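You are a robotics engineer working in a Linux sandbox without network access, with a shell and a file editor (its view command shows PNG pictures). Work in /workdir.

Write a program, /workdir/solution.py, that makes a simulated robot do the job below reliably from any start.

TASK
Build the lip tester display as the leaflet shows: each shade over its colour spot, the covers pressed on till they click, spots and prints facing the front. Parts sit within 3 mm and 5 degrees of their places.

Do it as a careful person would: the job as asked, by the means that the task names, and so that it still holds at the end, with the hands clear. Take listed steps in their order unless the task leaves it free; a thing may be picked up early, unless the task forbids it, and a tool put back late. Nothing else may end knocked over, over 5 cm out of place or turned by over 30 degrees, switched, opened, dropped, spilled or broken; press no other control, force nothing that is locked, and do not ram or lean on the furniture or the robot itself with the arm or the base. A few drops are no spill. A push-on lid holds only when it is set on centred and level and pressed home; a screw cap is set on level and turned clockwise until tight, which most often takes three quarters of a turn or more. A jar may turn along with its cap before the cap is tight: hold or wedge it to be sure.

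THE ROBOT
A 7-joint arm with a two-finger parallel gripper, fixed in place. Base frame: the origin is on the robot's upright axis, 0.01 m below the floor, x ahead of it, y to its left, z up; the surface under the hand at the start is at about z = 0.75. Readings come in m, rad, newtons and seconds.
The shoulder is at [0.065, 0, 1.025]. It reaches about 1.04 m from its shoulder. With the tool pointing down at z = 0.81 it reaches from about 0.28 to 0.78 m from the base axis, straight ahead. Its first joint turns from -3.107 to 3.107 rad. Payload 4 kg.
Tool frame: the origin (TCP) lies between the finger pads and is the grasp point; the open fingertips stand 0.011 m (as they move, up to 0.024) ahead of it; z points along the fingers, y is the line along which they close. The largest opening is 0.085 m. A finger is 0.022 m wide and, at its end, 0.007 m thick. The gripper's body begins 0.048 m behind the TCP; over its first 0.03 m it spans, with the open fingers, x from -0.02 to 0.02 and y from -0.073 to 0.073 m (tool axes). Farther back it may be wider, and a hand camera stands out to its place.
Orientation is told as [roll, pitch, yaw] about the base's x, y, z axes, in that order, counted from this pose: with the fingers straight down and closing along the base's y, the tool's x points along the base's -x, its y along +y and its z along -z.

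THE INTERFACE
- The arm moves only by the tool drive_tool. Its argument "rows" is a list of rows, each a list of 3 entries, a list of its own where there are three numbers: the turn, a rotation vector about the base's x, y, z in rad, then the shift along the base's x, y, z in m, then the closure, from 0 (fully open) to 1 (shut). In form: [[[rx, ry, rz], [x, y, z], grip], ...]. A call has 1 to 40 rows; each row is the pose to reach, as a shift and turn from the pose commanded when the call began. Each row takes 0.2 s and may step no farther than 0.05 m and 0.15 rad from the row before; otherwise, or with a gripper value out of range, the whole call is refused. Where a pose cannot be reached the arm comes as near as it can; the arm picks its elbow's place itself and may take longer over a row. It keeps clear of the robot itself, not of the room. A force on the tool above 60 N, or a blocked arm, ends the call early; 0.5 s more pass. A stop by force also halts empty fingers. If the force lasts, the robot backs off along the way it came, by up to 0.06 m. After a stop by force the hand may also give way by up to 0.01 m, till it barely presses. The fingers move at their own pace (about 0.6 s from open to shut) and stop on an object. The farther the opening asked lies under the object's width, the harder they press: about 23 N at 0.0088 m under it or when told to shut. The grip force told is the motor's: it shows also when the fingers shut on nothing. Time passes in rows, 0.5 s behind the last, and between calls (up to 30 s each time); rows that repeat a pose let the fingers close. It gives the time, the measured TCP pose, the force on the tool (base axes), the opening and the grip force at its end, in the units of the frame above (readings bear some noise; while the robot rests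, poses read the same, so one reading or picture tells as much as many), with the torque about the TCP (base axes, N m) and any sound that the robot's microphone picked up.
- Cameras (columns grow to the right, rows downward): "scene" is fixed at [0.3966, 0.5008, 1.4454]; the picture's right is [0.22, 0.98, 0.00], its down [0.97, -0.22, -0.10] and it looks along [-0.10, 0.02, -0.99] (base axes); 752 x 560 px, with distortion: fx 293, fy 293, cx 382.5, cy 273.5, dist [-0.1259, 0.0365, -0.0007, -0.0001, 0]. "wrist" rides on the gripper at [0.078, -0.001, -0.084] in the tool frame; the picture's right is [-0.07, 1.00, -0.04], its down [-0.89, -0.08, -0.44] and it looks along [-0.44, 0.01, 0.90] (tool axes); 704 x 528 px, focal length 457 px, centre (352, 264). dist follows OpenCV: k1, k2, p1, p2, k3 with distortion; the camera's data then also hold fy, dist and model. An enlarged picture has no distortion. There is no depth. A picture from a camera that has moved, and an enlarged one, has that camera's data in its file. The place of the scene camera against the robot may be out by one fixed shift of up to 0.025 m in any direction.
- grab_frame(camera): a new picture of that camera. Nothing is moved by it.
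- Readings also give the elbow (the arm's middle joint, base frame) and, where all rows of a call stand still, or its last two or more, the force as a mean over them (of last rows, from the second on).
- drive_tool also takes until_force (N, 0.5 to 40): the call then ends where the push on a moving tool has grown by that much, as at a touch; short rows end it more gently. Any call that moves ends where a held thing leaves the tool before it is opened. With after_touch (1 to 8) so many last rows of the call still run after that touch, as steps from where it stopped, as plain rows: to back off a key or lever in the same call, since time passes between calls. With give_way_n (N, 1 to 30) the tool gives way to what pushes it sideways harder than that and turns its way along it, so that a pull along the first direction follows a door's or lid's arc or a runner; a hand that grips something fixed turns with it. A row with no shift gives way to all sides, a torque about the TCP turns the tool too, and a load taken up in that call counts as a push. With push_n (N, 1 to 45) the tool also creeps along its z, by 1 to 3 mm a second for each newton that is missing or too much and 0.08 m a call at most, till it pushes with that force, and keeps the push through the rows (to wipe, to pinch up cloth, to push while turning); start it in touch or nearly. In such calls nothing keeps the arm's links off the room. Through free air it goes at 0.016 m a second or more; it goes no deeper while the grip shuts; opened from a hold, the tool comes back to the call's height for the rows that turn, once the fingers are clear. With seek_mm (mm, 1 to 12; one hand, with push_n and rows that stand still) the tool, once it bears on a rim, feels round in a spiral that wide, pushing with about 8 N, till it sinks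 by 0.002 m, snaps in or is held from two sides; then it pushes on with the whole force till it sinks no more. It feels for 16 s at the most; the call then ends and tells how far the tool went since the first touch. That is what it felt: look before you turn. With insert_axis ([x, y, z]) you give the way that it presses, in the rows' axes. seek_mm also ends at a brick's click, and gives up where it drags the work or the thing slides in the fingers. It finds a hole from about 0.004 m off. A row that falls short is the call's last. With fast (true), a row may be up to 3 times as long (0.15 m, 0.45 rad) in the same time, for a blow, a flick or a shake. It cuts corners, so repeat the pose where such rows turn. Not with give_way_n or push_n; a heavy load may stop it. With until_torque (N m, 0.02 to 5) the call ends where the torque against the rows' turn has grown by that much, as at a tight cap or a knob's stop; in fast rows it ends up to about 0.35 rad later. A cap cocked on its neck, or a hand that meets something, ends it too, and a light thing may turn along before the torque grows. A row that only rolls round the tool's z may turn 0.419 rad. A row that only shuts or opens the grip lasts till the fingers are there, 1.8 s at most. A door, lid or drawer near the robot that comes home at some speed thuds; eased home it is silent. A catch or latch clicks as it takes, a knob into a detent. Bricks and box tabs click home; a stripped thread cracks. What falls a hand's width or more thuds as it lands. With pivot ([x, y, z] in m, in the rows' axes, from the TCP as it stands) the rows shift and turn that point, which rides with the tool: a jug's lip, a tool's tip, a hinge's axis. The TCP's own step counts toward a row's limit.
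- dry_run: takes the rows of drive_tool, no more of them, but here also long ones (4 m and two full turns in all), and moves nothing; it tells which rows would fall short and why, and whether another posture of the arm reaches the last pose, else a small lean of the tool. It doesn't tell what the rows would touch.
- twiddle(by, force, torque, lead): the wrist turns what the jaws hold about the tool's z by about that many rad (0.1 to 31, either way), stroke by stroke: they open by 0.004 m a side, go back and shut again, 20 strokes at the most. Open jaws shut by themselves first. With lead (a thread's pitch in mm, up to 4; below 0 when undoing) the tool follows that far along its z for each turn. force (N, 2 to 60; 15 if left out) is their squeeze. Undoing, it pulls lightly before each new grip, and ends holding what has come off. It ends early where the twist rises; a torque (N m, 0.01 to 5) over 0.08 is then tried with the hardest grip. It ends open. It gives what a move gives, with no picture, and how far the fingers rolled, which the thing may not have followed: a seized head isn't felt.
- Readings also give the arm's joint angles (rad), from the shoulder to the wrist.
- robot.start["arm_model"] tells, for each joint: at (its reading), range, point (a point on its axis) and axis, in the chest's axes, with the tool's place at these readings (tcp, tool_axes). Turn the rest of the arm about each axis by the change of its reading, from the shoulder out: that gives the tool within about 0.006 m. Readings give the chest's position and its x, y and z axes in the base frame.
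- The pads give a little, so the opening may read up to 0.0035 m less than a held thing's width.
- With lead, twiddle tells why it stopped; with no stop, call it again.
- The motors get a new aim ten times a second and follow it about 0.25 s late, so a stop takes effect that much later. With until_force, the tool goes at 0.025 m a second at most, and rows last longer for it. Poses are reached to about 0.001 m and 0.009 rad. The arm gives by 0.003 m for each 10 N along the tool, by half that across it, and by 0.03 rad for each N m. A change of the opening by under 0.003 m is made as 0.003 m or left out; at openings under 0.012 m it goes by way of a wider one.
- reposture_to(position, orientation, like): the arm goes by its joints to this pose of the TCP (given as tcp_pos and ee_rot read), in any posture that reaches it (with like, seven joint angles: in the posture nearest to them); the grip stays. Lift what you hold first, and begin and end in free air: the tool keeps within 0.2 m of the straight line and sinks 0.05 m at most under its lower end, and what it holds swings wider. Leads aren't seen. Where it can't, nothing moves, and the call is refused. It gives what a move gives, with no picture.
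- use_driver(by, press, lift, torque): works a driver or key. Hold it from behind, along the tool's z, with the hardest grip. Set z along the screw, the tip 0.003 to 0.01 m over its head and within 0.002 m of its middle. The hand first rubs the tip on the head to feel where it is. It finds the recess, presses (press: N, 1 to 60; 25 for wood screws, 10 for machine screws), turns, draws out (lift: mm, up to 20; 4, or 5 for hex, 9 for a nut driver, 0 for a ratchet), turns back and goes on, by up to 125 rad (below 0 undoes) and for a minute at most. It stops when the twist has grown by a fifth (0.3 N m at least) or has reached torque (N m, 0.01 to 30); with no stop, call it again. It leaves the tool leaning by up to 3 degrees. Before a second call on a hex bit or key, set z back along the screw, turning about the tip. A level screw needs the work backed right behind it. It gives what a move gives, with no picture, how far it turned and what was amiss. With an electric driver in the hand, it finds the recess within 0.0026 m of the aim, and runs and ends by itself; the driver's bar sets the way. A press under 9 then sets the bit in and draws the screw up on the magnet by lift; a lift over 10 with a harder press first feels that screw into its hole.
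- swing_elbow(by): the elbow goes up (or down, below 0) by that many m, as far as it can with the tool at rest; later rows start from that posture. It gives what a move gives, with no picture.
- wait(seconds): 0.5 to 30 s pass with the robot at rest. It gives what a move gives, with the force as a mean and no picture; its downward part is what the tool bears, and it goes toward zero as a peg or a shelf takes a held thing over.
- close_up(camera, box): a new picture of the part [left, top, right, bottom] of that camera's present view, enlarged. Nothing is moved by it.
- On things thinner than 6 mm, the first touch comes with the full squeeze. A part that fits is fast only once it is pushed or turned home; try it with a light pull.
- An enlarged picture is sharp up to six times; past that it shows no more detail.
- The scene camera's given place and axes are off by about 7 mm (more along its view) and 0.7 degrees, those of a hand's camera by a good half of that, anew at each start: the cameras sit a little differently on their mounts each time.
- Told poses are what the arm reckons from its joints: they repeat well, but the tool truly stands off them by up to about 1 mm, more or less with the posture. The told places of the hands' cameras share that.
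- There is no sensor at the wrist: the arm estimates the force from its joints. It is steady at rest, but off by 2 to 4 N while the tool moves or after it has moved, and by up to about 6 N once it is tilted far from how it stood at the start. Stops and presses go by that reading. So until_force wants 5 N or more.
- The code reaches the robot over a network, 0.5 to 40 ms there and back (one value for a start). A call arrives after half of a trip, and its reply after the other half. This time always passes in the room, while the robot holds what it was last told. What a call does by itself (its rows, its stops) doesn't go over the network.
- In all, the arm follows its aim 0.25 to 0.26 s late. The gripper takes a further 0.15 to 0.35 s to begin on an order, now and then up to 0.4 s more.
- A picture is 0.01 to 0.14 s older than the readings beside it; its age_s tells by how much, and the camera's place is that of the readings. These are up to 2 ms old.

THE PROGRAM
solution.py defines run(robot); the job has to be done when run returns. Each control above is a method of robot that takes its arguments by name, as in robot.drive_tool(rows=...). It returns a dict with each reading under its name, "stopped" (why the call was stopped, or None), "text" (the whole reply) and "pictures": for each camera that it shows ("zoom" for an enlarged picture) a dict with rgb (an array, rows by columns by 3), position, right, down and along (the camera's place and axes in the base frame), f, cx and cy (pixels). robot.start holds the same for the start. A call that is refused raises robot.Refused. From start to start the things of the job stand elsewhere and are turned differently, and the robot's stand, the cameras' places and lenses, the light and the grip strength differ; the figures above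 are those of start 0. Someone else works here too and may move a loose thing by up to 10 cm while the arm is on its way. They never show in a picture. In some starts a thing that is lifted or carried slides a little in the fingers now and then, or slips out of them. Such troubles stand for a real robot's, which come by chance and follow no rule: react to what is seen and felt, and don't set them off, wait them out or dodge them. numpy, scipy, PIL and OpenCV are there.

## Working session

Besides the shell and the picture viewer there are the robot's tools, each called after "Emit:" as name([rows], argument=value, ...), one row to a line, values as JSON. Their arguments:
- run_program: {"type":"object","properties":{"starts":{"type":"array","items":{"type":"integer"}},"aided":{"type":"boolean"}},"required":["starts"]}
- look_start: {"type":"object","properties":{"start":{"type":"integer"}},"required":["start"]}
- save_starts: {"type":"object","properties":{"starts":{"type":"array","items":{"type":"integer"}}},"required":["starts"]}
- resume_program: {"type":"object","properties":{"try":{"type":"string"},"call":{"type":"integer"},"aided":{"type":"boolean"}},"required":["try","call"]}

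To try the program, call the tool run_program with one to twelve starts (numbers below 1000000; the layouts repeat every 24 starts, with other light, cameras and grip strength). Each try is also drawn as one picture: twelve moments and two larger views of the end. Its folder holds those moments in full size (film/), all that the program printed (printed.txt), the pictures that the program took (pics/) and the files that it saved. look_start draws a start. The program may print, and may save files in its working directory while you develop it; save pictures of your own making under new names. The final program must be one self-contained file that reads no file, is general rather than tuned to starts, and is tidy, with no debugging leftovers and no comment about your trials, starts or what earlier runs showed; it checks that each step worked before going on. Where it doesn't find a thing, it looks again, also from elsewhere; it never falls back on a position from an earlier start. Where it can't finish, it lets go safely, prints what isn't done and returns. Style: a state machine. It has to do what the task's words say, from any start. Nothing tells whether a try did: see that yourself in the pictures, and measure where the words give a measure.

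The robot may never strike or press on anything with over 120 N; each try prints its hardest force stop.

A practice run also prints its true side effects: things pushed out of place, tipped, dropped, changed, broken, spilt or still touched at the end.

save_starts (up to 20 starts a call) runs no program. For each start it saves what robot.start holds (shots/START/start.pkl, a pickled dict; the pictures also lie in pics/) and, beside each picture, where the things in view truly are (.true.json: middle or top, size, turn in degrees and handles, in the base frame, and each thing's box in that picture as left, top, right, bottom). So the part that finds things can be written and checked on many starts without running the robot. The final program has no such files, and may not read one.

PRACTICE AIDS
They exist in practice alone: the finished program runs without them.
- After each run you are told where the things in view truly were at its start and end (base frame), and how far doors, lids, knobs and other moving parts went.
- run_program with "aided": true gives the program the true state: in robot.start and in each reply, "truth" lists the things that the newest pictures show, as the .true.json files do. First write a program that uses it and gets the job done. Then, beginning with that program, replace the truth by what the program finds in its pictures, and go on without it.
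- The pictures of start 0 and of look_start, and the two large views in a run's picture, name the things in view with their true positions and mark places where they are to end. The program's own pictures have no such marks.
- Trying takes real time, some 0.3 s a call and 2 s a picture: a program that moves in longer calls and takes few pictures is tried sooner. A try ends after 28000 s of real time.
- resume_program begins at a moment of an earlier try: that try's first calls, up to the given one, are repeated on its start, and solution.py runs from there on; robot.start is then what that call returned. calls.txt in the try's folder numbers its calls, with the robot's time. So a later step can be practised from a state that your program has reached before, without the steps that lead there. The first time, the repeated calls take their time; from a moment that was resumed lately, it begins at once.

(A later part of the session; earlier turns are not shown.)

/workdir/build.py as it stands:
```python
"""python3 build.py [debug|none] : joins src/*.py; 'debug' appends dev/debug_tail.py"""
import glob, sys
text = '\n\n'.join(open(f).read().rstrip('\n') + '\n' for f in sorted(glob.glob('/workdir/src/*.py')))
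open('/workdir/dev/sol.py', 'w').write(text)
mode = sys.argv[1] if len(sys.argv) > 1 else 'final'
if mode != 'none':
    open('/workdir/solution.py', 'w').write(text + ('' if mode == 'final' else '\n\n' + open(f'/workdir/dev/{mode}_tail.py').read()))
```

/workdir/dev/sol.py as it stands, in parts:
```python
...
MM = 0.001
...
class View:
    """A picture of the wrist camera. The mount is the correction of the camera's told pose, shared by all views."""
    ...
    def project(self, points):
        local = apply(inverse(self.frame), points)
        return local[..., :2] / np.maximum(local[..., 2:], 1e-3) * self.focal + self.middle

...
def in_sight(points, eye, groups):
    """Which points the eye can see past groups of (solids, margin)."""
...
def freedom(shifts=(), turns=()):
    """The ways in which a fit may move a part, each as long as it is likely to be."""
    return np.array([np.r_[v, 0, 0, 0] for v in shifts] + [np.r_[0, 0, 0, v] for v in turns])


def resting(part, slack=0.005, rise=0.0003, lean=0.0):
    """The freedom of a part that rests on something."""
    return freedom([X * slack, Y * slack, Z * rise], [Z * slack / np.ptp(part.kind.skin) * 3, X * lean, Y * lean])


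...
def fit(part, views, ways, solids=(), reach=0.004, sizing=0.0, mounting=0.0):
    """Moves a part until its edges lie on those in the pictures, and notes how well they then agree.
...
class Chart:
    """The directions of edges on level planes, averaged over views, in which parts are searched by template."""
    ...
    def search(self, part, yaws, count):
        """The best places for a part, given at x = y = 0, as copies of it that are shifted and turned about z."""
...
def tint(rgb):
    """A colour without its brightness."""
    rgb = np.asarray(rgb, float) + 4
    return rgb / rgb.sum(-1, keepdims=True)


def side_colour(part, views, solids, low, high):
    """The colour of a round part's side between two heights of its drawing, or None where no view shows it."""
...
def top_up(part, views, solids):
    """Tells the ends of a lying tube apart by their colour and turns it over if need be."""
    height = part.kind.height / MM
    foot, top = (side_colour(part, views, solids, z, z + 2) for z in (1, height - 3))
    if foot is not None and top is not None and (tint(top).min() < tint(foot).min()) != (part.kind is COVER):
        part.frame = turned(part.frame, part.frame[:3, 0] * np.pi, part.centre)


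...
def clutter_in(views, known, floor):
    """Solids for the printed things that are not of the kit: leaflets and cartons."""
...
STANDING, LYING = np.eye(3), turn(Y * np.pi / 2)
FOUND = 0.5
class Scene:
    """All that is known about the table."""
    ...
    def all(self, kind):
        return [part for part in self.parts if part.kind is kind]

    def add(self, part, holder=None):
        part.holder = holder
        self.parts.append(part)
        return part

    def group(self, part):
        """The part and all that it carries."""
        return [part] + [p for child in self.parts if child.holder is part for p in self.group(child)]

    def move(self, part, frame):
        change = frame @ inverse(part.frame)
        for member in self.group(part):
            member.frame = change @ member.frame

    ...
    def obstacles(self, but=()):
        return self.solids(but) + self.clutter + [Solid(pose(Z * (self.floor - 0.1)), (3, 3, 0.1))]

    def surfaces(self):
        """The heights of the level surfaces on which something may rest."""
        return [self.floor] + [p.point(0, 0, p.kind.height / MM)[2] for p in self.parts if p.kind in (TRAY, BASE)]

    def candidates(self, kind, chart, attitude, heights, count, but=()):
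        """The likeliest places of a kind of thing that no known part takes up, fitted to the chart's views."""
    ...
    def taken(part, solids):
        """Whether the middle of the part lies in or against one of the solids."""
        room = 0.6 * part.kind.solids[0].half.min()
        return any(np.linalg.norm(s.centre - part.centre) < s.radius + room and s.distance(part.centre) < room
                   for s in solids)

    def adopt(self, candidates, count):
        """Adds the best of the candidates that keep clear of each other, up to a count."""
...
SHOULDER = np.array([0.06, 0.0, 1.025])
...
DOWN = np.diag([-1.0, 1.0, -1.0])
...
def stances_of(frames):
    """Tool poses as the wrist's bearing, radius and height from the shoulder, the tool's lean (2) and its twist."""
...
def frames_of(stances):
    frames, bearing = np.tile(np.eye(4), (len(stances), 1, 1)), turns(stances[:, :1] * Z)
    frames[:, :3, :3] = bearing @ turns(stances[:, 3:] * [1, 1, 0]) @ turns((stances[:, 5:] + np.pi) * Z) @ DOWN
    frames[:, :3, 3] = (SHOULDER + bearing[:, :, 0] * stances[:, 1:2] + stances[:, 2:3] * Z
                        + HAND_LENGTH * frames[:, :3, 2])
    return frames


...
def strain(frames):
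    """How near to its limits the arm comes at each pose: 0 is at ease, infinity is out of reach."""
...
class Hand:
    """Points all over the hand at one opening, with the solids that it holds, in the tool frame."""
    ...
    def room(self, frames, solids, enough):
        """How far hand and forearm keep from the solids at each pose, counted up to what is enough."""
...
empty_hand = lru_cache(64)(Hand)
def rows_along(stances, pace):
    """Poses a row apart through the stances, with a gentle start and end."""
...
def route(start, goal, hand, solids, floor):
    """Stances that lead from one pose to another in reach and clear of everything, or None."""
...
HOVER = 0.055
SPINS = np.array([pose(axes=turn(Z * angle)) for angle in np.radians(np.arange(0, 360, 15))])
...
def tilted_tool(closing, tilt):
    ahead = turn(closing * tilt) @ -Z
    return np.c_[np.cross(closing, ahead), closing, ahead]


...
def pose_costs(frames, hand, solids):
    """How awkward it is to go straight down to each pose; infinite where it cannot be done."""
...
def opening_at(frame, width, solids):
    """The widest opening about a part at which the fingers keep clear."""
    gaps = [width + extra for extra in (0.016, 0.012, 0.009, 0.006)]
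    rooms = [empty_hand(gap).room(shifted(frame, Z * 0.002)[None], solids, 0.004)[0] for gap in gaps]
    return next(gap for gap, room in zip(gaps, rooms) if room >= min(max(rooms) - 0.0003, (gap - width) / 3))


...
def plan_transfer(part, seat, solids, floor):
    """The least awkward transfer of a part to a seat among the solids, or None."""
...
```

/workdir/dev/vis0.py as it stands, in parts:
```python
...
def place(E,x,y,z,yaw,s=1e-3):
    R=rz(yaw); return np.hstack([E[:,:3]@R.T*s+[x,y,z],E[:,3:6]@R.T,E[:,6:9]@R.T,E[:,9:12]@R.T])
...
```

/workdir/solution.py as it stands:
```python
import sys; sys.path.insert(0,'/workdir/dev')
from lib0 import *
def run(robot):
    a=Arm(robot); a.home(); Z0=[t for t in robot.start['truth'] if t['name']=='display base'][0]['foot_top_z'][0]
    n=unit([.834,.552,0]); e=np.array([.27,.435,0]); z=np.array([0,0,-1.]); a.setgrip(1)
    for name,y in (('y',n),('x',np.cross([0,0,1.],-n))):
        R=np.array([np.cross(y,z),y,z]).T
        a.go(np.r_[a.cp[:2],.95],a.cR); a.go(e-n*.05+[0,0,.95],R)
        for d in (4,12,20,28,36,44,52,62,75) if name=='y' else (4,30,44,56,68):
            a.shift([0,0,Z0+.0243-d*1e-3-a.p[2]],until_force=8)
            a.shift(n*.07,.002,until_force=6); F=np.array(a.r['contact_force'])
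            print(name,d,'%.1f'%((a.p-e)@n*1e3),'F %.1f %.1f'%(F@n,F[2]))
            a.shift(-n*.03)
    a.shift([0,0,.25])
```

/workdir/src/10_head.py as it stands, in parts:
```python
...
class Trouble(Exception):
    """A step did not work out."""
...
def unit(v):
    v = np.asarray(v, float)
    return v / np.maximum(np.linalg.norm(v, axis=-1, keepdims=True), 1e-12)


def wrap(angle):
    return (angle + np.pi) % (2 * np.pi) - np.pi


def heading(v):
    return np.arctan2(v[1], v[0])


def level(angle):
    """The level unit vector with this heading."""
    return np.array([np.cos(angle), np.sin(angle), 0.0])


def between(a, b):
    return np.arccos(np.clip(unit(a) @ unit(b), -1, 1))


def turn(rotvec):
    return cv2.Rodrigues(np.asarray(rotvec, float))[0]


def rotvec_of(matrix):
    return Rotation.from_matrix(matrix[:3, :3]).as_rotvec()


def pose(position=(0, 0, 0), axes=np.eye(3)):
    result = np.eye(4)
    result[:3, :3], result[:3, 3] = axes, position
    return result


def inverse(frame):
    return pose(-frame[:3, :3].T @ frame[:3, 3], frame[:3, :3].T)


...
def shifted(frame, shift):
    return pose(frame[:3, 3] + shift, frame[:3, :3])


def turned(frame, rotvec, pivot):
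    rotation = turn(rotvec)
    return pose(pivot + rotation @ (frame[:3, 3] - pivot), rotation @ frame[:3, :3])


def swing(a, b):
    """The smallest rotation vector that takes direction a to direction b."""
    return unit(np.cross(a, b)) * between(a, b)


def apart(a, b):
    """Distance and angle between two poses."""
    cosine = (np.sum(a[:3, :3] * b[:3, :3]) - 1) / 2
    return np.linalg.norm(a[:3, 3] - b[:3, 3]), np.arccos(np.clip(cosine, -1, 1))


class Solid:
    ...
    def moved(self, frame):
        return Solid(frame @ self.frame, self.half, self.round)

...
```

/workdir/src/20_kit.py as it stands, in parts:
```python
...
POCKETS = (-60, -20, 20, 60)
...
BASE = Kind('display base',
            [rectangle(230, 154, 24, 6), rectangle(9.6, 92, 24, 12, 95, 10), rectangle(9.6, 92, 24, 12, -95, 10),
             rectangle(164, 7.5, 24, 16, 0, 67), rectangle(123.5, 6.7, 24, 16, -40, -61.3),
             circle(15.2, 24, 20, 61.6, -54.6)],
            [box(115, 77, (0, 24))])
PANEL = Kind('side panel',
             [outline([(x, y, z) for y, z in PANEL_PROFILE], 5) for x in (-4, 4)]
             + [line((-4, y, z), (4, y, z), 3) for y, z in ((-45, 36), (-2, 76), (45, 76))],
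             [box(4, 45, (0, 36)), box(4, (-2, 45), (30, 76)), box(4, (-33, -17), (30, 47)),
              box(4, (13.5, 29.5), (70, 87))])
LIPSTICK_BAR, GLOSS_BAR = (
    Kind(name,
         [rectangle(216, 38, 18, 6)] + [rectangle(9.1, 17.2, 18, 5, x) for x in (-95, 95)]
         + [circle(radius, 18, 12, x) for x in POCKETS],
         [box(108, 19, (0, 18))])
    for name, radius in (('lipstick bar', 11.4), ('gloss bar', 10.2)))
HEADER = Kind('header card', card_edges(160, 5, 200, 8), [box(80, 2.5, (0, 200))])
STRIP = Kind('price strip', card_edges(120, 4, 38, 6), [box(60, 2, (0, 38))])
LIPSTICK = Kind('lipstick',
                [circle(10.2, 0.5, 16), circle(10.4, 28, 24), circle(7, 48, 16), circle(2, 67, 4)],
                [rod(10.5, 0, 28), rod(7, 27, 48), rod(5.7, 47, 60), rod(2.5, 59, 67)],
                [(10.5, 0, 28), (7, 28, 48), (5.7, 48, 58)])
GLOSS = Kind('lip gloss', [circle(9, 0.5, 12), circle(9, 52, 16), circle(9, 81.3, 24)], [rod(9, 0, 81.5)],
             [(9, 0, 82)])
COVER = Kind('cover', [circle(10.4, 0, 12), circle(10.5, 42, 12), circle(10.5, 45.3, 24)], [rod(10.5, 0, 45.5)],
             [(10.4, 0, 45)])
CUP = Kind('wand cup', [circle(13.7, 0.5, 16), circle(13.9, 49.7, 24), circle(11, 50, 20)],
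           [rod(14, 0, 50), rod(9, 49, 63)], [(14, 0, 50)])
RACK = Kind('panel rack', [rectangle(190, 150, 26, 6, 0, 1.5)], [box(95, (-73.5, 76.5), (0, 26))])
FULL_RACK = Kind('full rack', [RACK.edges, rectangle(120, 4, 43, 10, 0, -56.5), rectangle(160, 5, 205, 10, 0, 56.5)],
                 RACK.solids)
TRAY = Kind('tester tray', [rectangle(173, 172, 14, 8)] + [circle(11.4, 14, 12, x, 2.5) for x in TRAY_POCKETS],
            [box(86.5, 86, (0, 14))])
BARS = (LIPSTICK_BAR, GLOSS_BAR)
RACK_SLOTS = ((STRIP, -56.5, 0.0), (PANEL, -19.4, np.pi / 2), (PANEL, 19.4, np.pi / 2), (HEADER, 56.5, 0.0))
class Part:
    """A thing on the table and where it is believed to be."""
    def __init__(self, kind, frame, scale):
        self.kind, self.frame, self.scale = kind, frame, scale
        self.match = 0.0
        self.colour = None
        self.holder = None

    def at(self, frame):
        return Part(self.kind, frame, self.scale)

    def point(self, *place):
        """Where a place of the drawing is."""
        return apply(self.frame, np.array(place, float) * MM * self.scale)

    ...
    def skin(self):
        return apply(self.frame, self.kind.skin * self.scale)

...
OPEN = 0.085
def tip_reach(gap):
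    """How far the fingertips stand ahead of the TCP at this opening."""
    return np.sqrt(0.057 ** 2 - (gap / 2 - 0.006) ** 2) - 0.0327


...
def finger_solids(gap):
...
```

```bash
cd /workdir; cat > src/60_arm.py <<'E'
# ---------------------------------------------------------------- the arm

class Arm:
    """Moves the tool. Rows are reckoned from the measured pose, so a short move takes up what a long one missed."""

    def __init__(self, robot):
        self.robot, self.opening, self.sounds = robot, OPEN, []
        self.note(robot.start)

    def note(self, reply):
        self.frame = pose(reply['tcp_pos'], Rotation.from_euler('xyz', reply['ee_rot']).as_matrix() @ DOWN)
        self.gap, self.force, self.joints = reply['finger_gap'], reply['contact_force'], reply['joint angles']
        if reply.get('heard'):
            self.sounds.append(str(reply['heard']))
        return reply

    def drive(self, frames, **options):
        """Runs through the poses and tells whether it got to the last."""
        closure = float(np.clip(1 - self.opening / OPEN, 0, 1))
        for first in range(0, len(frames), 40):
            rows = [[rotvec_of(frame @ inverse(self.frame)).tolist(), (frame - self.frame)[:3, 3].tolist(), closure]
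                    for frame in frames[first:first + 40]]
            reply = self.note(self.robot.drive_tool(rows=rows, **options))
            if reply['stopped'] or 'out of reach' in reply['text']:
                return False
        return True

    def follow(self, way, pace):
        frames = rows_along(way, pace)
        return self.drive([*frames, frames[-1]])

    def line_to(self, goal, step, **options):
        start = self.frame
        count = int(max(np.divide(apart(start, goal), (step, 0.04)))) + 1
        shift, rotvec = (goal - start)[:3, 3], rotvec_of(goal @ inverse(start))
        return self.drive([shifted(turned(start, rotvec * share, start[:3, 3]), shift * share)
                           for share in np.arange(1, count + 1) / count], **options)

    def shift(self, by, step, **options):
        return self.line_to(shifted(self.frame, by), step, **options)

    def open_to(self, gap):
        self.opening = gap
        self.drive([self.frame])

    def seek(self):
        self.drive([self.frame] * 2, push_n=10, seek_mm=4, insert_axis=[0, 0, -1])

    def unwind(self):
        """Takes up the plain posture, elbow up, high over the table."""
        bearing = float(np.clip(stances_of(self.frame[None])[0, 0], 0, 1.2))
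        home = frames_of(np.array([[bearing, 0.45, 0.385, 0, 0, 0]]))[0]
        angles = Rotation.from_matrix(home[:3, :3] @ DOWN).as_euler('xyz')
        self.note(self.robot.reposture_to(position=home[:3, 3].tolist(), orientation=angles.tolist(),
                                          like=[bearing, 0.33, 0, 1.3, 0, 1.5, 0]))
E
cat > src/70_scout.py <<'E'
# ---------------------------------------------------------------- looking about

TABLE_HEIGHT = 0.745
WORK_AREA = (-0.25, -0.45), (1.0, 1.0)
SURVEY_RINGS = (0.46, (80, 50, 20, -10, -35)), (0.72, (-25, -3, 19, 41, 63, 85))
STOCK = {CUP: 1, GLOSS: 4, LIPSTICK: 4, COVER: 4}


class Scout:
    """Carries the wrist camera about and keeps the scene up to date."""

    def __init__(self, arm):
        self.arm, self.scene, self.mount, self.held = arm, None, np.eye(4), None
        self.lens = View(arm.robot.grab_frame(camera='wrist')['pictures']['wrist'], self.mount)
        self.camera = inverse(arm.frame) @ self.lens.told
        self.views = []

    def hand(self):
        held = self.held.at(inverse(self.arm.frame) @ self.held.frame).solids() if self.held else ()
        return Hand(max(self.arm.gap, self.arm.opening), held)

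    def way_to(self, goal):
        if self.scene is None:
            return route(self.arm.frame, goal, self.hand(), [], TABLE_HEIGHT)
        return route(self.arm.frame, goal, self.hand(), self.scene.obstacles([self.held]), self.scene.floor)

    def travel(self, goal):
        """Moves through free air, with whatever is held."""
        for attempt in range(3):
            way, start = self.way_to(goal), self.arm.frame
            if way is None:
                raise Trouble('there is no free way')
            gap = self.arm.gap
            arrived = self.arm.follow(way, 0.8 if self.held or attempt else 1.0)
            if self.held:
                self.held.frame = self.arm.frame @ inverse(start) @ self.held.frame
                if self.arm.gap < gap / 2:
                    raise Trouble(f'the {self.held.kind.name} slipped out of the fingers')
            if arrived:
                return
            if attempt and not self.held:
                self.arm.unwind()
        raise Trouble('the arm does not get there')

    def snap(self, points=None):
        """A picture from where the hand is, enlarged about the points if any are given."""
        if points is None:
            picture = self.arm.robot.grab_frame(camera='wrist')['pictures']['wrist']
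        else:
            self.lens.told = self.arm.frame @ self.camera
            pixels, size = self.lens.project(points), self.lens.size
            half = size * np.clip(((np.ptp(pixels, axis=0) + 90) / size).max(), 0.4, 1) / 2
            middle = np.clip((pixels.min(0) + pixels.max(0)) / 2, half, size - half)
            corners = np.r_[middle - half, middle + half].round(2).tolist()
            picture = self.arm.robot.close_up(camera='wrist', box=corners)['pictures']['zoom']
        view = View(picture, self.mount, [solid.moved(self.arm.frame) for solid in finger_solids(self.arm.gap)])
        return view

    def aimed(self, eye, target):
        """The tool pose that puts the camera at the eye with the target in view, leaning no more than it must."""
        outward = level(heading(target - SHOULDER))
        along = unit(target - eye)
        relief = swing(along, -Z - 0.2 * outward)
        along = turn(relief * min(1, 0.2 / (np.linalg.norm(relief) + 1e-9))) @ along
        down = unit(np.cross(along, np.cross(outward, Z)))
        return pose(eye, np.c_[np.cross(down, along), down, along]) @ inverse(self.camera)

    def look_at(self, points, earlier=(), slant=0.5, facing=None, but=(), headroom=0.11):
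        """Takes a picture of the points from a new side, about this slant off the vertical. None if it cannot."""
        target, solids = points.mean(0), self.scene.obstacles([self.held])
        nearest = max(0.24, 2.3 * np.linalg.norm(points - target, axis=1).max())
        sides = np.array([Z] + [level(bearing) * np.sin(tilt) + Z * np.cos(tilt)
                                for tilt in (0.25, 0.45, 0.65, 0.85) for bearing in np.radians(np.arange(0, 360, 24))])
        merits = -np.abs(np.arccos(sides[:, 2]) - slant)
        if earlier:
            known = unit([view.eye - target for view in earlier])
            merits += 2 * np.minimum(np.arccos(np.clip(sides @ known.T, -1, 1)).min(1), 0.7)
        if facing is not None:
            merits += np.where(sides @ facing > 0.3, 2 * sides @ facing, -np.inf)
        extras = np.repeat([0, 0.08, 0.17], len(sides))
        eyes = target + np.tile(sides, (3, 1)) * (nearest + extras[:, None])
        frames = np.array([self.aimed(eye, target) for eye in eyes])
        merits = np.tile(merits, 3) - 2 * extras - strain(frames)
        merits -= 0.5 * np.linalg.norm((frames - self.arm.frame)[:, :3, 3], axis=1)
        merits[frames[:, 2, 3] < self.scene.floor + headroom] = -np.inf
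        hiding = [(self.scene.obstacles([self.held, *but])[:-1], 0.002)]
        for index in np.nonzero(np.isfinite(merits))[0]:
            merits[index] += 4 * in_sight(points[::len(points) // 30 + 1], eyes[index], hiding).mean()
        hand = self.hand()
        for index in np.argsort(-merits)[:min(60, np.isfinite(merits).sum())]:
            if hand.room(frames[[index]], solids, 0.03)[0] >= 0.03 and self.way_to(frames[index]):
                self.travel(frames[index])
                return self.snap(points)
        return None

    def look_round(self, points, slants, **options):
        views = []
        for slant in slants:
            views += filter(None, [self.look_at(points, views, slant, **options)])
        return views

    def look_over(self, place, radius, slants):
        """Pictures of a patch of the table."""
        ring = [np.r_[place[:2], self.scene.floor + 0.03] + radius * level(angle) for angle in np.arange(12) * np.pi / 6]
        return self.look_round(np.array(ring), slants)

    def survey(self, offset=0.0):
        """Pictures of the whole table from high above."""
        views = []
        for radius, bearings in SURVEY_RINGS:
            for bearing in np.radians(bearings) - offset:
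                outward = level(bearing)
                eye = np.r_[SHOULDER[:2], TABLE_HEIGHT + 0.455] + radius * outward
                self.travel(pose(eye, np.c_[np.cross(outward, Z), -outward, -Z]) @ inverse(self.camera))
                views.append(self.snap())
        return views

    # ---- checking what is known

    def refit(self, part, views, slack=0.003):
        """A copy of the part fitted to the views."""
        lying = not part.upright and len(views) > 1
        ways = resting(part, slack, slack, 0.1) if lying else resting(part, slack)
        return fit(part.at(part.frame), views, ways, self.scene.solids([part]), reach=slack)

    def inspect(self, part):
        """Looks closely at a part, corrects its place and tells whether it is there."""
        views = self.look_round(part.skin(), (0.55, 0.55) if part.upright else (0.5, 0.5, 0.3),
                                but=self.scene.group(part))
        if not part.upright and part.kind in (COVER, GLOSS):
            part.frame = self.refit(part, views, 0.004).frame
            top_up(part, views, self.scene.solids([part]))
        fitted = self.refit(part, views, 0.004)
        part.match, part.views = fitted.match, views
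        if part.match > FOUND:
            self.scene.move(part, fitted.frame)
        return part.match > FOUND

    def look_at_face(self, part, reading):
        """Reads a part's front and back from the pictures at hand, and from new ones until a reading tells."""
        sides = [part.at(part.seat(0, 0, 0, yaw)) for yaw in (0, np.pi)]
        for side in sorted(sides, key=lambda s: s.frame[:3, 1] @ (SHOULDER - s.centre)):
            half = part.kind.solids[0].half / MM
            points = np.array([side.point(x * half[0], -half[1], z * half[2]) for x in (-1, -0.5, 0, 0.5, 1) for z in (1.2, 2)])
            view = self.look_at(points, slant=0.8, facing=-side.frame[:3, 1], but=[part])
            yield side.frame, view and reading(side, [view], self.scene.solids([part]))

    def study(self, part):
        """Finds out which way round a part stands, or its shade."""
        solids = self.scene.solids([part])
        if part.kind in (LIPSTICK, GLOSS):
            part.colour = side_colour(part, part.views, solids, *((6, 24) if part.kind is LIPSTICK else (18, 46)))
        elif part.kind is PANEL:
            sides = [fit(part.at(part.seat(0, 0, 0, yaw)), part.views, resting(part, 0.001), solids, 0.002)
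                     for yaw in (0, np.pi)]
            part.frame = max(sides, key=lambda side: side.match).frame
        elif part.kind in BARS:
            for frame, spots in self.look_at_face(part, spot_colours):
                if spots is not None:
                    part.frame, part.colour = frame @ pose(axes=turn(Z * np.pi * (not spots))), spots
                if spots:
                    break
        elif part.kind in (HEADER, STRIP):
            for frame, contrast in self.look_at_face(part, print_contrast):
                if contrast is not None:
                    part.frame, part.colour = frame @ pose(axes=turn(Z * np.pi * (contrast < 0.085))), contrast
                    break

    # ---- finding things

    def find_base(self):
        """Finds the base, and by it the table's height, the size of the kit and how the camera sits."""
        chart, yaws = Chart(self.views, *WORK_AREA, 0.004), np.radians(np.arange(0, 360, 3))
        base = max((chart.search(Part(BASE, pose(Z * TABLE_HEIGHT), scale), yaws, 1)[0]
                    for scale in (0.94, 0.98, 1.02, 1.06)), key=lambda part: part.match)
        ways = resting(base, 0.01, 0.01)
        sides = [fit(base.at(base.seat(0, 0, 0, yaw)), self.views, ways, reach=0.008, sizing=0.03) for yaw in (0, np.pi)]
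        self.scene = Scene(sides[0])
        views = self.views + self.look_round(base.skin(), (0.0, 0.65, 0.65, 0.65), but=sides, headroom=0.27)
        trials = []
        for side in sides:
            self.mount[:] = np.eye(4)
            for reach in (0.012, 0.003):
                fit(side, views, ways, reach=reach, sizing=0.03, mounting=1)
            trials.append((side, self.mount.copy()))
        base, self.mount[:] = max(trials, key=lambda trial: trial[0].match)
        if base.match < 0.65:
            raise Trouble('the display base was not found')
        self.scene, self.views, base.views = Scene(base), views, views

    def calibrate(self):
        """Refines the camera's mount with near pictures of the base."""
        base = self.scene.base
        base.views = base.views + self.look_round((base.skin() + base.centre) / 2, (0.0, 0.6, 0.6), but=[base])
        fit(base, base.views, resting(base, 0.01, 0.01), self.scene.solids([base]), 0.003, sizing=0.03, mounting=1)

    def find_holder(self, kind, model, chart):
        for candidate in self.scene.candidates(model, chart, STANDING, [self.scene.floor], 4)[:1]:
            return self.scene.add(Part(kind, candidate.frame, self.scene.scale))
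        raise Trouble(f'the {kind.name} was not found')

    def find_large(self):
        """Finds the rack with what stands in it, the tray and the bars."""
        scene, chart = self.scene, Chart(self.views, *WORK_AREA, 0.004)
        for guess in scene.candidates(FULL_RACK, chart, STANDING, [scene.floor], 4):
            extent = np.vstack([guess.skin(), guess.skin() + Z * 0.15])
            views = self.look_round(extent, (0.5, 0.6), headroom=0.27)
            near = Chart(self.views + views, guess.centre - 0.2, guess.centre + 0.2, 0.003)
            found = scene.candidates(FULL_RACK, near, STANDING, [scene.floor], 3)
            if found and found[0].match > 0.68:
                break
        else:
            raise Trouble('the rack was not found')
        rack = scene.add(Part(RACK, found[0].frame, scene.scale))
        for kind, y, yaw in RACK_SLOTS:
            scene.add(Part(kind, rack.seat(0, y, 5, yaw), scene.scale), rack).views = near.views
        self.views = near.views
        if not scene.adopt(scene.candidates(TRAY, chart, STANDING, [scene.floor], 3), 1):
            raise Trouble('the tray was not found')
        bars = scene.adopt(scene.candidates(LIPSTICK_BAR, chart, STANDING, [scene.floor], 3)
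                           + scene.candidates(GLOSS_BAR, chart, STANDING, [scene.floor], 3), 2)
        scene.clutter = clutter_in(self.views, scene.solids(), scene.floor)
        for part in bars:
            self.inspect(part)
        for part in bars + scene.group(rack):
            self.study(part)

    def find_small(self, kind, views, low, high, lying):
        """Searches the views for missing things of a kind, and looks closely at each that seems to be one."""
        scene, chart = self.scene, Chart(views, low, high, 0.002)
        heights = [scene.floor + 0.005 * scene.scale] if kind is GLOSS else scene.surfaces() if lying else [scene.floor]
        found = scene.candidates(kind, chart, STANDING, heights, 100 if kind is LIPSTICK and not lying else 15)
        if lying:
            found += scene.candidates(kind, chart, LYING, scene.surfaces(), 15)
        looks = 0
        for part in sorted(found, key=lambda part: -part.match):
            if len(scene.all(kind)) < STOCK[kind] and part.match > 0.35 and looks < 8 and not scene.taken(part, scene.solids()):
                looks += 1
                if self.inspect(scene.add(part)):
                    self.study(part)
                else:
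                    scene.parts.remove(part)
E
cat > src/80_job.py <<'E'
# ---------------------------------------------------------------- the job

class Seat:
    """A place of the display: what belongs there, on which other seat's part, where, and how deep it goes in."""

    def __init__(self, kind, below, place, depth, spot=None):
        self.kind, self.below, self.place, self.depth, self.spot = kind, below, place, depth * MM, spot
        self.part = None

    @property
    def frame(self):
        return self.below.part.seat(*self.place)


def leaflet(base):
    """The seats, step by step."""
    ground = Seat(BASE, None, None, 0)
    ground.part = base
    low, high = Seat(LIPSTICK_BAR, ground, (0, -15, 44), 12), Seat(GLOSS_BAR, ground, (0, 31.5, 84), 12)
    lipsticks, glosses = ([Seat(kind, bar, (x, 0, 5), 13, spot) for spot, x in enumerate(POCKETS)]
                          for kind, bar in ((LIPSTICK, low), (GLOSS, high)))
    return [[Seat(PANEL, ground, (x, 10, 8), 16) for x in (-95, 95)], [low], [high], lipsticks, glosses,
            [Seat(COVER, lipstick, (0, 0, 28), 22) for lipstick in lipsticks],
            [Seat(CUP, ground, (61.6, -54.6, 8), 16)], [Seat(STRIP, ground, (-40, -61.3, 8), 16)],
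            [Seat(HEADER, ground, (0, 67, 8), 16)]]


class Job:
    """The state machine. Each state is a method that returns the next one."""

    def __init__(self, robot):
        self.arm = Arm(robot)
        self.scout = Scout(self.arm)
        self.scene = self.steps = self.seat = self.transfer = None

    def run(self):
        state = self.survey
        while state:
            state = state()

    def survey(self):
        scout = self.scout
        self.arm.unwind()
        scout.views = scout.survey()
        scout.find_base()
        scout.find_large()
        self.scene, self.steps = scout.scene, leaflet(scout.scene.base)
        tray = self.scene.all(TRAY)[0]
        scout.views += scout.look_over(tray.centre, 0.15, (0.0, 0.5, 0.5))
        for kind in (GLOSS, COVER):
            scout.find_small(kind, scout.views, tray.centre - 0.22, tray.centre + 0.22, kind is COVER)
        for kind in (CUP, LIPSTICK):
            scout.find_small(kind, scout.views, *WORK_AREA, False)
        return self.choose

    def choose(self):
        step = next((step for step in self.steps if not all(seat.part for seat in step)), None)
        if step is None:
            return self.finish
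        seats = [seat for seat in step if not seat.part]
        loose = [part for part in self.scene.all(seats[0].kind) if part not in [seat.part for seat in step]]
        pairs = list(itertools.product(seats, loose))
        if seats[0].spot is not None:
            spots = tint([seat.below.part.colour[seat.spot] for seat in seats])
            unlike = ((spots[:, None] - tint([part.colour for part in loose])) ** 2).sum(2)
            pairs = [(seats[i], loose[j]) for i, j in zip(*linear_sum_assignment(unlike))]
        for seat in sorted(seats, key=lambda seat: -np.linalg.norm(seat.frame[:3, 3] - SHOULDER)):
            plans = [plan_transfer(part, seat.frame, self.scene.obstacles([part]), self.scene.floor)
                     for other, part in pairs if other is seat]
            if any(plans):
                self.seat, self.transfer = seat, min(filter(None, plans), key=lambda plan: plan.cost)
                return self.approach
        raise Trouble(f'no way to bring the {seats[0].kind.name} to its place')

    def approach(self):
        """Hovers over the part and makes sure of its place."""
        _, part, grip, pick, _ = self.transfer
        self.arm.opening = opening_at(pick, grip.width, self.scene.obstacles([part]))
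        self.scout.travel(shifted(pick, Z * HOVER))
        view = self.scout.snap()
        if self.scout.refit(part, [view]).match < 0.4:
            raise Trouble(f'the {part.kind.name} is not where it was')
        frame = self.scout.refit(part, part.views + [view], 0.002).frame
        self.transfer = self.transfer._replace(pick=frame @ inverse(part.frame) @ pick)
        part.frame = frame
        return self.pick

    def pick(self):
        _, part, grip, pick, _ = self.transfer
        self.arm.line_to(shifted(pick, Z * HOVER), 0.005)
        self.arm.line_to(pick, 0.005, until_force=8)
        if apart(self.arm.frame, pick)[0] > 0.003:
            raise Trouble(f'the fingers met something beside the {part.kind.name}')
        self.arm.open_to(0)
        if not -0.004 < self.arm.gap - grip.width < 0.0025 or self.arm.gap < 0.001:
            raise Trouble(f'the fingers did not close on the {part.kind.name}')
        self.scout.held, part.holder = part, None
        self.arm.line_to(shifted(pick, Z * HOVER), 0.008)
        part.frame = self.arm.frame @ inverse(grip.frame)
        return self.carry

    def carry(self):
        _, part, grip, _, release = self.transfer
        self.scout.travel(shifted(release @ grip.frame, Z * HOVER))
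        return self.align

    def align(self):
        """Looks at the part in the fingers and at its seat."""
        _, part, grip, _, release = self.transfer
        view, tool, holder = self.scout.snap(), self.arm.frame, self.seat.below.part
        in_hand = fit(part.at(part.frame), [view], freedom(tool[:3, :3].T * [[0.003], [0.0002], [0.003]], [tool[:3, 1] * 0.1]))
        seen = self.scout.refit(holder, [view], 0.002)
        self.debug(in_hand, seen)
        return self.insert

    def insert(self):
        _, part, grip, _, release = self.transfer
        home, leaning = release @ grip.frame, between(release[:3, 2], self.seat.frame[:3, 2]) > 0.05
        depth = 0.005 if leaning else self.seat.depth * part.scale
        self.arm.line_to(shifted(home, Z * (HOVER - 0.005)), 0.005)
        if self.arm.line_to(shifted(home, Z * (depth + 0.004)), 0.005, until_force=8):
            self.arm.line_to(shifted(home, -Z * (0 if leaning else 0.009)), 0.002, until_force=10)
        self.debug_height('down', home)
        if (self.arm.frame - home)[2, 3] > (0.006 if part.kind is COVER else 0.003) and not leaning:
            self.arm.seek()
            self.debug_height('seek', home)
        return self.release

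    def release(self):
        _, part, grip, _, release = self.transfer
        self.arm.open_to(min(grip.width + 0.009, opening_at(self.arm.frame, grip.width, self.scene.obstacles([part]))))
        self.scout.held = None
        part.frame, part.holder, self.seat.part = self.seat.frame, self.seat.below.part, part
        self.arm.shift(Z * HOVER, 0.012)
        return self.check

    def check(self):
        part = self.seat.part
        part.views = [self.scout.snap()]
        self.scout.refit(part, part.views, 0.002)
        return self.press if part.kind is COVER else self.choose

    def press(self):
        """Presses a cover home with the shut fingertips."""
        cover, arm = self.seat.part, self.arm
        frames = []
        for tilt in (0, -0.1, 0.1, -0.2, 0.2, -0.3, 0.3):
            axes = tilted_tool(Y, tilt)
            corner = np.array([-0.009 * np.sign(round(axes[2, 0], 6)), 0, tip_reach(0)])
            frames.extend(pose(cover.point(0, 0, 45.5)) @ SPINS @ pose(-axes @ corner, axes))
        frames = np.array(frames)
        costs = pose_costs(frames, empty_hand(0), self.scene.obstacles([cover, cover.holder])) + 30 * (1 + frames[:, 2, 2])
        top = frames[costs.argmin()]
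        arm.open_to(0)
        self.scout.travel(shifted(top, Z * 0.02))
        arm.sounds.clear()
        rest = arm.force[2]
        arm.line_to(shifted(top, -Z * 0.006), 0.003, until_force=8)
        self.debug_height('touch', top)
        pressed = 0.0
        while not arm.sounds and arm.force[2] - rest < 45 and pressed < 0.04:
            arm.shift(-Z * 0.004, 0.0021)
            pressed += 0.004
        self.debug_height(f'pressed {pressed} {arm.sounds}', top)
        arm.shift(Z * (pressed + 0.03), 0.008)
        return self.choose

    def finish(self):
        self.scout.travel(frames_of(np.array([[0.7, 0.45, 0.4, 0, 0, 0]]))[0])


def run(robot):
    Job(robot).run()
E
sed -i 's/^        self.holder = None$/        self.holder = None\n        self.views = []/' src/20_kit.py
cat > dev/debug_tail.py <<'E'
import time, pickle, sys, traceback
np.set_printoptions(precision=1, suppress=True, linewidth=200)
_log = open('log.txt', 'w')
_S = {'truth': [], 't': 0, 'pic': 0, 'n': 0}
def LOG(*a):
    print('%4d %4d' % (_S['n'], _S['t']), *a, file=_log, flush=True)
class _Robot:
    def __init__(s, r): s.r, s.start, s.Refused = r, r.start, r.Refused; _S['truth'] = r.start.get('truth') or []
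    def __getattr__(s, name):
        def call(**kw):
            _S['n'] += 1
            r = getattr(s.r, name)(**kw)
            if r.get('pictures'): _S['truth'] = r.get('truth') or []
            _S['t'] = r.get('time_s', _S['t'])
            if (r.get('stopped') and 'until_force' not in kw) or 'out of reach' in r['text'] or r.get('heard'):
                LOG('   !!', name, r.get('stopped'), r.get('heard'), 'SHORT' * ('out of reach' in r['text']), r.get('joint angles'))
            return r
        return call
_NAMES = {'side panel': 'stepped side panel', 'lipstick': 'matt lipstick', 'lip gloss': 'sealed lip gloss', 'cover': 'lipstick cover'}
def _err(part, axes=np.eye(3)):
    T = [t for t in _S['truth'] if t['name'] == _NAMES.get(part.kind.name, part.kind.name)]
    if not T: return '-'
    t = min(T, key=lambda t: np.linalg.norm(t['centre'] - part.centre))
    return 'err%s yaw %s tilt %s' % ((part.centre - t['centre']) @ axes * 1e3, '-' if part.kind.tubes else '%.1f' % np.degrees(wrap(heading(part.frame[:3, 0]) - np.radians(t['yaw']))), t['tilt'])
def _wrap(cls, name, after):
    f = getattr(cls, name)
    def g(self, *a, **k):
        r = f(self, *a, **k); after(self, r, *a, **k); return r
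    g.__name__ = name; setattr(cls, name, g)
_wrap(Scout, 'refit', lambda s, r, part, views, *a, **k: LOG('  refit', sys._getframe(2).f_code.co_name, part.kind.name, 'lying' * (not part.upright), len(views), '%.2f' % r.match, 'd', (r.centre - part.centre) * 1e3, _err(r)))
_wrap(Scout, 'study', lambda s, r, part: LOG('  study', part.kind.name, part.centre * 1e3, None if part.colour is None else np.round(part.colour, 3).tolist(), _err(part)))
_wrap(Scout, 'find_base', lambda s, r: LOG('base %.2f scale %.3f' % (s.scene.base.match, s.scene.scale), _err(s.scene.base)))
def _chosen(s, r):
    t = s.transfer
    if r == s.approach: LOG('CHOOSE', t.part.kind.name, s.seat.place, 'cost %.1f' % t.cost, 'width %.0f' % (t.grip.width * 1e3), 'tilt %.0f' % np.degrees(between(t.grip.frame[:3, 2], -Z)), t.grip.frame[:3, 3] * 1e3, 'lean %.0f' % np.degrees(between(t.release[:3, 2], Z)))
_wrap(Job, 'choose', _chosen)
_wrap(Job, 'pick', lambda s, r: LOG('  picked gap %.1f' % (s.arm.gap * 1e3), 'q', np.array(s.arm.joints)))
def _debug(s, in_hand, seen):
    p, R = s.transfer.part, s.arm.frame[:3, :3]
    LOG('  in hand: belief', _err(p, R), '| fit %.2f' % in_hand.match, (in_hand.centre - p.centre) @ R * 1e3, '%.1f' % np.degrees(rotvec_of(in_hand.frame @ inverse(p.frame)) @ R[:, 1]), 'q', np.array(s.arm.joints))
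Job.debug = _debug
Job.debug_height = lambda s, tag, home: LOG('  ', tag, (s.arm.frame - home)[:3, 3] * 1e3, 'F', s.arm.force)
def run(robot):
    t0 = time.time()
    try: Job(_Robot(robot)).run()
    except Exception: LOG(traceback.format_exc()); print(traceback.format_exc()[-400:])
    LOG('real', int(time.time() - t0), 'cpu', int(time.process_time()))
E
python3 build.py debug
```

```text
(no output)
```

Emit:
run_program(starts=[18], aided=true)

```text
start 18: the program ran to its end; ended at 304 s after 162 calls; force stops 0; side effects: the hand isn't clear of lb gloss bar; picture: runs/016_start18/film.png
truly, at the start (base frame, m): display base middle [0.463, 0.315, 0.762], turned -73.0 degrees; stepped side panel middle [0.384, 0.571, 0.798], turned -166.0 degrees; stepped side panel middle [0.347, 0.562, 0.798], turned 14.0 degrees; lipstick bar middle [0.116, 0.459, 0.759], turned 126.0 degrees; gloss bar middle [0.242, 0.442, 0.759], turned -53.0 degrees; header card middle [0.42, 0.58, 0.853], turned 104.0 degrees; price strip middle [0.312, 0.553, 0.773], turned -76.0 degrees; matt lipstick middle [0.361, 0.194, 0.783], turned 43.0 degrees; matt lipstick middle [0.226, 0.334, 0.783], turned 46.0 degrees; matt lipstick middle [0.624, 0.33, 0.783], turned -54.0 degrees; matt lipstick middle [0.619, 0.417, 0.783], turned -172.0 degrees; sealed lip gloss middle [0.641, 0.187, 0.795], turned -126.0 degrees; sealed lip gloss middle [0.658, 0.148, 0.795], turned -149.0 degrees; sealed lip gloss middle [0.674, 0.11, 0.795], turned 80.0 degrees; sealed lip gloss middle [0.69, 0.072, 0.795], turned -155.0 degrees; wand cup middle [0.392, 0.148, 0.781], turned -135.0 degrees
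truly, at the end (base frame, m): display base middle [0.467, 0.312, 0.762], turned -73.0 degrees; stepped side panel middle [0.504, 0.225, 0.801], turned -73.0 degrees; stepped side panel middle [0.448, 0.405, 0.801], turned -73.0 degrees; lipstick bar middle [0.452, 0.308, 0.802], turned -73.0 degrees; gloss bar middle [0.22, 0.42, 0.759], turned -52.0 degrees; header card middle [0.42, 0.58, 0.853], turned 104.0 degrees; price strip middle [0.311, 0.553, 0.773], turned -76.0 degrees; matt lipstick middle [0.361, 0.194, 0.783], turned 43.0 degrees; matt lipstick middle [0.226, 0.334, 0.783], turned 46.0 degrees; matt lipstick middle [0.624, 0.33, 0.783], turned -54.0 degrees; matt lipstick middle [0.619, 0.417, 0.783], turned -172.0 degrees; sealed lip gloss middle [0.641, 0.187, 0.795], turned -126.0 degrees; sealed lip gloss middle [0.658, 0.148, 0.795], turned -149.0 degrees; sealed lip gloss middle [0.674, 0.11, 0.795], turned 80.0 degrees; sealed lip gloss middle [0.69, 0.072, 0.795], turned -155.0 degrees; wand cup middle [0.392, 0.148, 0.781], turned -135.0 degrees
ob(_Robot(robot)).run()
         ~~~~~~~~~~~~~~~~~~~~~~^^
  File "solution.py", line 1328, in run
    state = state()
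  File "solution.py", line 1492, in g
    r = f(self, *a, **k); after(self, r, *a, **k); return r
  File "solution.py", line 1382, in pick
    raise Trouble(f'the fingers met something beside the {part.kind.name}')
<run_path>.Trouble: the fingers met something beside the gloss bar
```

```bash
cd /workdir; cat $(ls -d runs/* | tail -1)/log.txt | cut -c1-190
```

```text
  32   54 base 0.91 scale 0.984 err[-0.8 -0.4  0.5] yaw -0.4 tilt 0
  40   82   refit inspect lipstick bar  2 0.94 d [0.6 1.6 0. ] err[0.6 0.8 0.6] yaw 0.1 tilt 0
  44   87   refit inspect gloss bar  2 0.97 d [ 1.1  0.8 -0.2] err[0.7 0.3 0.8] yaw 0.3 tilt 0
  46   89   study lipstick bar [116.6 459.8 759.6] [[97.0, 19.0, 13.0], [123.0, 56.0, 72.0], [71.0, 40.0, 22.0], [63.0, 26.0, 50.0]] err[0.6 0.8 0.6] yaw 0.1 tilt 0
  48   93   study gloss bar [242.7 442.3 759.8] [[104.0, 46.0, 10.0], [103.0, 57.0, 66.0], [83.0, 18.0, 12.0], [88.0, 66.0, 23.0]] err[0.7 0.3 0.8] yaw 0.3 tilt 0
  48   93   study panel rack [365.6 565.3 763.6] None -
  50   96   study price strip [311.6 551.9 774.5] 0.418 err[-0.4 -1.1  1.5] yaw -0.1 tilt 0
  50   96   study side panel [347.2 561.  798.5] None err[ 0.2 -1.   0.5] yaw -0.4 tilt 0
  50   96   study side panel [384.7 570.4 798.6] None err[ 0.7 -0.6  0.6] yaw -0.4 tilt 0
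  52   98   study header card [419.5 578.7 854.2] 0.015 err[-0.5 -1.3  1.2] yaw -0.1 tilt 0
  62  111   refit inspect lip gloss  2 0.94 d [ 0.7  0.2 -0.5] err[ 0.6 -0.2 -0.1] yaw - tilt 0
  62  111   study lip gloss [674.6 109.8 794.9] [126.5, 56.0, 44.0] err[ 0.6 -0.2 -0.1] yaw - tilt 0
  66  115   refit inspect lip gloss  2 0.96 d [ 0.5  0.3 -0.2] err[ 1.2 -0.5  0.4] yaw - tilt 0
  66  115   study lip gloss [642.2 186.5 795.4] [168.0, 92.0, 47.5] err[ 1.2 -0.5  0.4] yaw - tilt 0
  70  119   refit inspect lip gloss  2 0.93 d [ 0.9  0.4 -0.1] err[ 0.9 -0.2  0.3] yaw - tilt 0
  70  119   study lip gloss [690.9  71.8 795.3] [145.0, 112.0, 53.5] err[ 0.9 -0.2  0.3] yaw - tilt 0
  74  123   refit inspect lip gloss  2 0.95 d [ 0.7  0.2 -0.2] err[0.6 0.3 0.3] yaw - tilt 0
  74  123   study lip gloss [658.6 148.3 795.3] [140.5, 81.0, 92.5] err[0.6 0.3 0.3] yaw - tilt 0
  78  132   refit inspect cover  2 0.95 d [0.6 0.4 0.1] -
  78  132   study cover [600.4  45.8 787.2] None -
  82  136   refit inspect cover  2 0.88 d [ 1.4  0.4 -0.3] -
  82  136   study cover [548.9 102.1 786.7] None -
  86  139   refit inspect cover  2 0.93 d [1.1 0.2 0. ] -
  86  139   study cover [571.7  78.2 787.2] None -
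  92  145   refit inspect cover lying 3 0.83 d [ 0.5  0.2 -0.6] -
  92  145   refit inspect cover lying 3 0.83 d [ 0. -0.  0.] -
  92  145   study cover [540.9 128.5 775.4] None -
  96  150   refit inspect wand cup  2 0.95 d [ 1.2  0.5 -0.6] err[1.4 0.1 0. ] yaw - tilt 0
  96  150   study wand cup [393.4 148.1 781. ] None err[1.4 0.1 0. ] yaw - tilt 0
 100  158   refit inspect lipstick  2 0.94 d [1.4 0.4 0. ] err[0.5 0.5 1. ] yaw - tilt 0
 100  158   study lipstick [361.5 194.5 784. ] [103.5, 30.5, 14.0] err[0.5 0.5 1. ] yaw - tilt 0
 104  163   refit inspect lipstick  2 0.93 d [ 0.6  1.2 -0.1] err[0.3 0.2 0.6] yaw - tilt 0
 104  163   study lipstick [226.3 334.2 783.6] [147.0, 68.0, 83.0] err[0.3 0.2 0.6] yaw - tilt 0
 108  169   refit inspect lipstick  2 0.93 d [ 1.3  1.1 -0.1] err[0.4 0.6 0.5] yaw - tilt 0
 108  169   study lipstick [619.4 417.6 783.5] [66.0, 36.0, 42.0] err[0.4 0.6 0.5] yaw - tilt 0
 112  173   refit inspect lipstick  2 0.95 d [ 0.8  0.5 -0. ] err[1.  0.  0.5] yaw - tilt 0
 112  173   study lipstick [625.  330.  783.5] [72.0, 42.0, 21.0] err[1.  0.  0.5] yaw - tilt 0
 112  173 CHOOSE side panel (-95, 10, 8) cost 0.4 width 8 tilt 0 [ 0.  17.7 77.4] lean 0
 114  178   refit approach side panel  1 0.91 d [-0.8  2.2  0. ] err[-0.6  1.2  0.5] yaw 0.0 tilt 0
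 114  178   refit approach side panel  21 0.73 d [-0.3  0.1 -0. ] err[-0.  -0.9  0.5] yaw -0.1 tilt 0
 118  184   picked gap 8.0 q [ 0.9  1.  -0.7  0.8  0.6  1.4  0.4]
 120  190   refit align display base  1 0.90 d [1.6 0.3 0.1] err[ 0.8 -0.1  0.6] yaw -0.2 tilt 0
 120  190   in hand: belief err[-0.8  0.6 -0.9] yaw -0.3 tilt 1 | fit 0.90 [ 2.4  0.1 -2. ] -1.8 q [ 0.6  0.8 -0.4  1.2  0.3  1.2 -0.7]
 123  196    down [-0.   0.3 -0.1] F [-1.2, 3.9, 3.1]
 126  199   refit check side panel  1 0.94 d [2.4 1.  0. ] err[ 1.2 -0.1  0.3] yaw 0.5 tilt 0
 126  199 CHOOSE side panel (95, 10, 8) cost 0.8 width 46 tilt 24 [ 4.7 21.2 75.4] lean 0
 128  206   refit approach side panel  1 0.91 d [-3.  -0.8 -0.2] err[-2.3 -1.4  0.4] yaw -0.4 tilt 0
 128  206   refit approach side panel  21 0.73 d [-0.   0.1  0. ] err[ 0.7 -0.5  0.6] yaw -0.5 tilt 0
 132  213   picked gap 46.5 q [ 0.8  0.9 -0.8  1.3  1.1  1.2  1.5]
 135  227   refit align display base  1 0.82 d [ 0.5 -2.3 -0.2] err[-0.4 -2.8  0.3] yaw -0.5 tilt 0
 135  227   in hand: belief err[-2.   1.1 -4.3] yaw -0.0 tilt 0 | fit 0.55 [ 2.1  0.  -0.8] -5.4 q [ 0.1  0.7 -0.3  1.5 -0.3  1.  -1.4]
 138  232    down [0.1 0.4 4.7] F [-1.5, 1.7, 2.9]
 139  249    seek [ 4.4 -3.6  3.6] F [7.0, 7.0, 8.0]
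 142  252   refit check side panel  1 0.43 d [1.9 1.1 0. ] err[-3.7  3.9  0.3] yaw -0.2 tilt 0
 142  252 CHOOSE lipstick bar (0, -15, 44) cost 0.1 width 37 tilt 0 [ 0.   0.  26.3] lean 0
 144  259   refit approach lipstick bar  1 0.93 d [-1.7  0.4 -0. ] err[-1.1  1.2  0.6] yaw 0.2 tilt 0
 144  259   refit approach lipstick bar  3 0.91 d [-0.6  0.1 -0.4] err[0.1 0.9 0.2] yaw -0.0 tilt 0
 148  267   picked gap 37.5 q [ 0.9  0.8 -0.8  1.7  0.7  1.   0.1]
 151  276   refit align display base  1 0.77 d [ 2.7 -0.  -0.2] err[-2.1  2.5  0.3] yaw 0.1 tilt 0
 151  276   in hand: belief err[1.6 0.5 0.1] yaw -0.5 tilt 0 | fit 0.94 [ 2.  -0.2  0.5] 0.3 q [ 0.7  0.6 -0.   1.6  0.   0.9 -2. ]
 154  281    down [ 0.4  0.8 11.5] F [-1.0, 2.5, 2.9]
 155  291    !! drive_tool stopped in row 2: it sank and bears again, or is held from two sides; the commanded pose is now the measured one None  [0.654, 0.696, -0.014, 1.641, 0.021, 0.801, 
 155  291    seek [ 3.4 -4.3 -0.6] F [0.6, 0.8, 3.0]
 158  294   refit check lipstick bar  1 0.52 d [2.  1.1 0. ] err[-2.   3.4  0.8] yaw 0.3 tilt 0
 158  294 CHOOSE gloss bar (0, 31.5, 84) cost 0.1 width 37 tilt 0 [ 0.   0.  26.3] lean 0
 160  301   refit approach gloss bar  1 0.96 d [-1.9  0.6 -0.1] err[-1.2  0.9  0.7] yaw 0.5 tilt 0
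 160  301   refit approach gloss bar  3 0.91 d [-0.7  0.4 -0.5] err[0.  0.7 0.3] yaw 0.2 tilt 0
 162  304 Traceback (most recent call last):
  File "solution.py", line 1509, in run
    try: Job(_Robot(robot)).run()
         ~~~~~~~~~~~~~~~~~~~~~~^^
  File "solution.py", line 1328, in run
    state = state()
  File "solution.py", line 1492, in g
    r = f(self, *a, **k); after(self, r, *a, **k); return r
  File "solution.py", line 1382, in pick
    raise Trouble(f'the fingers met something beside the {part.kind.name}')
<run_path>.Trouble: the fingers met something beside the gloss bar

 162  304 real 304 cpu 45
```

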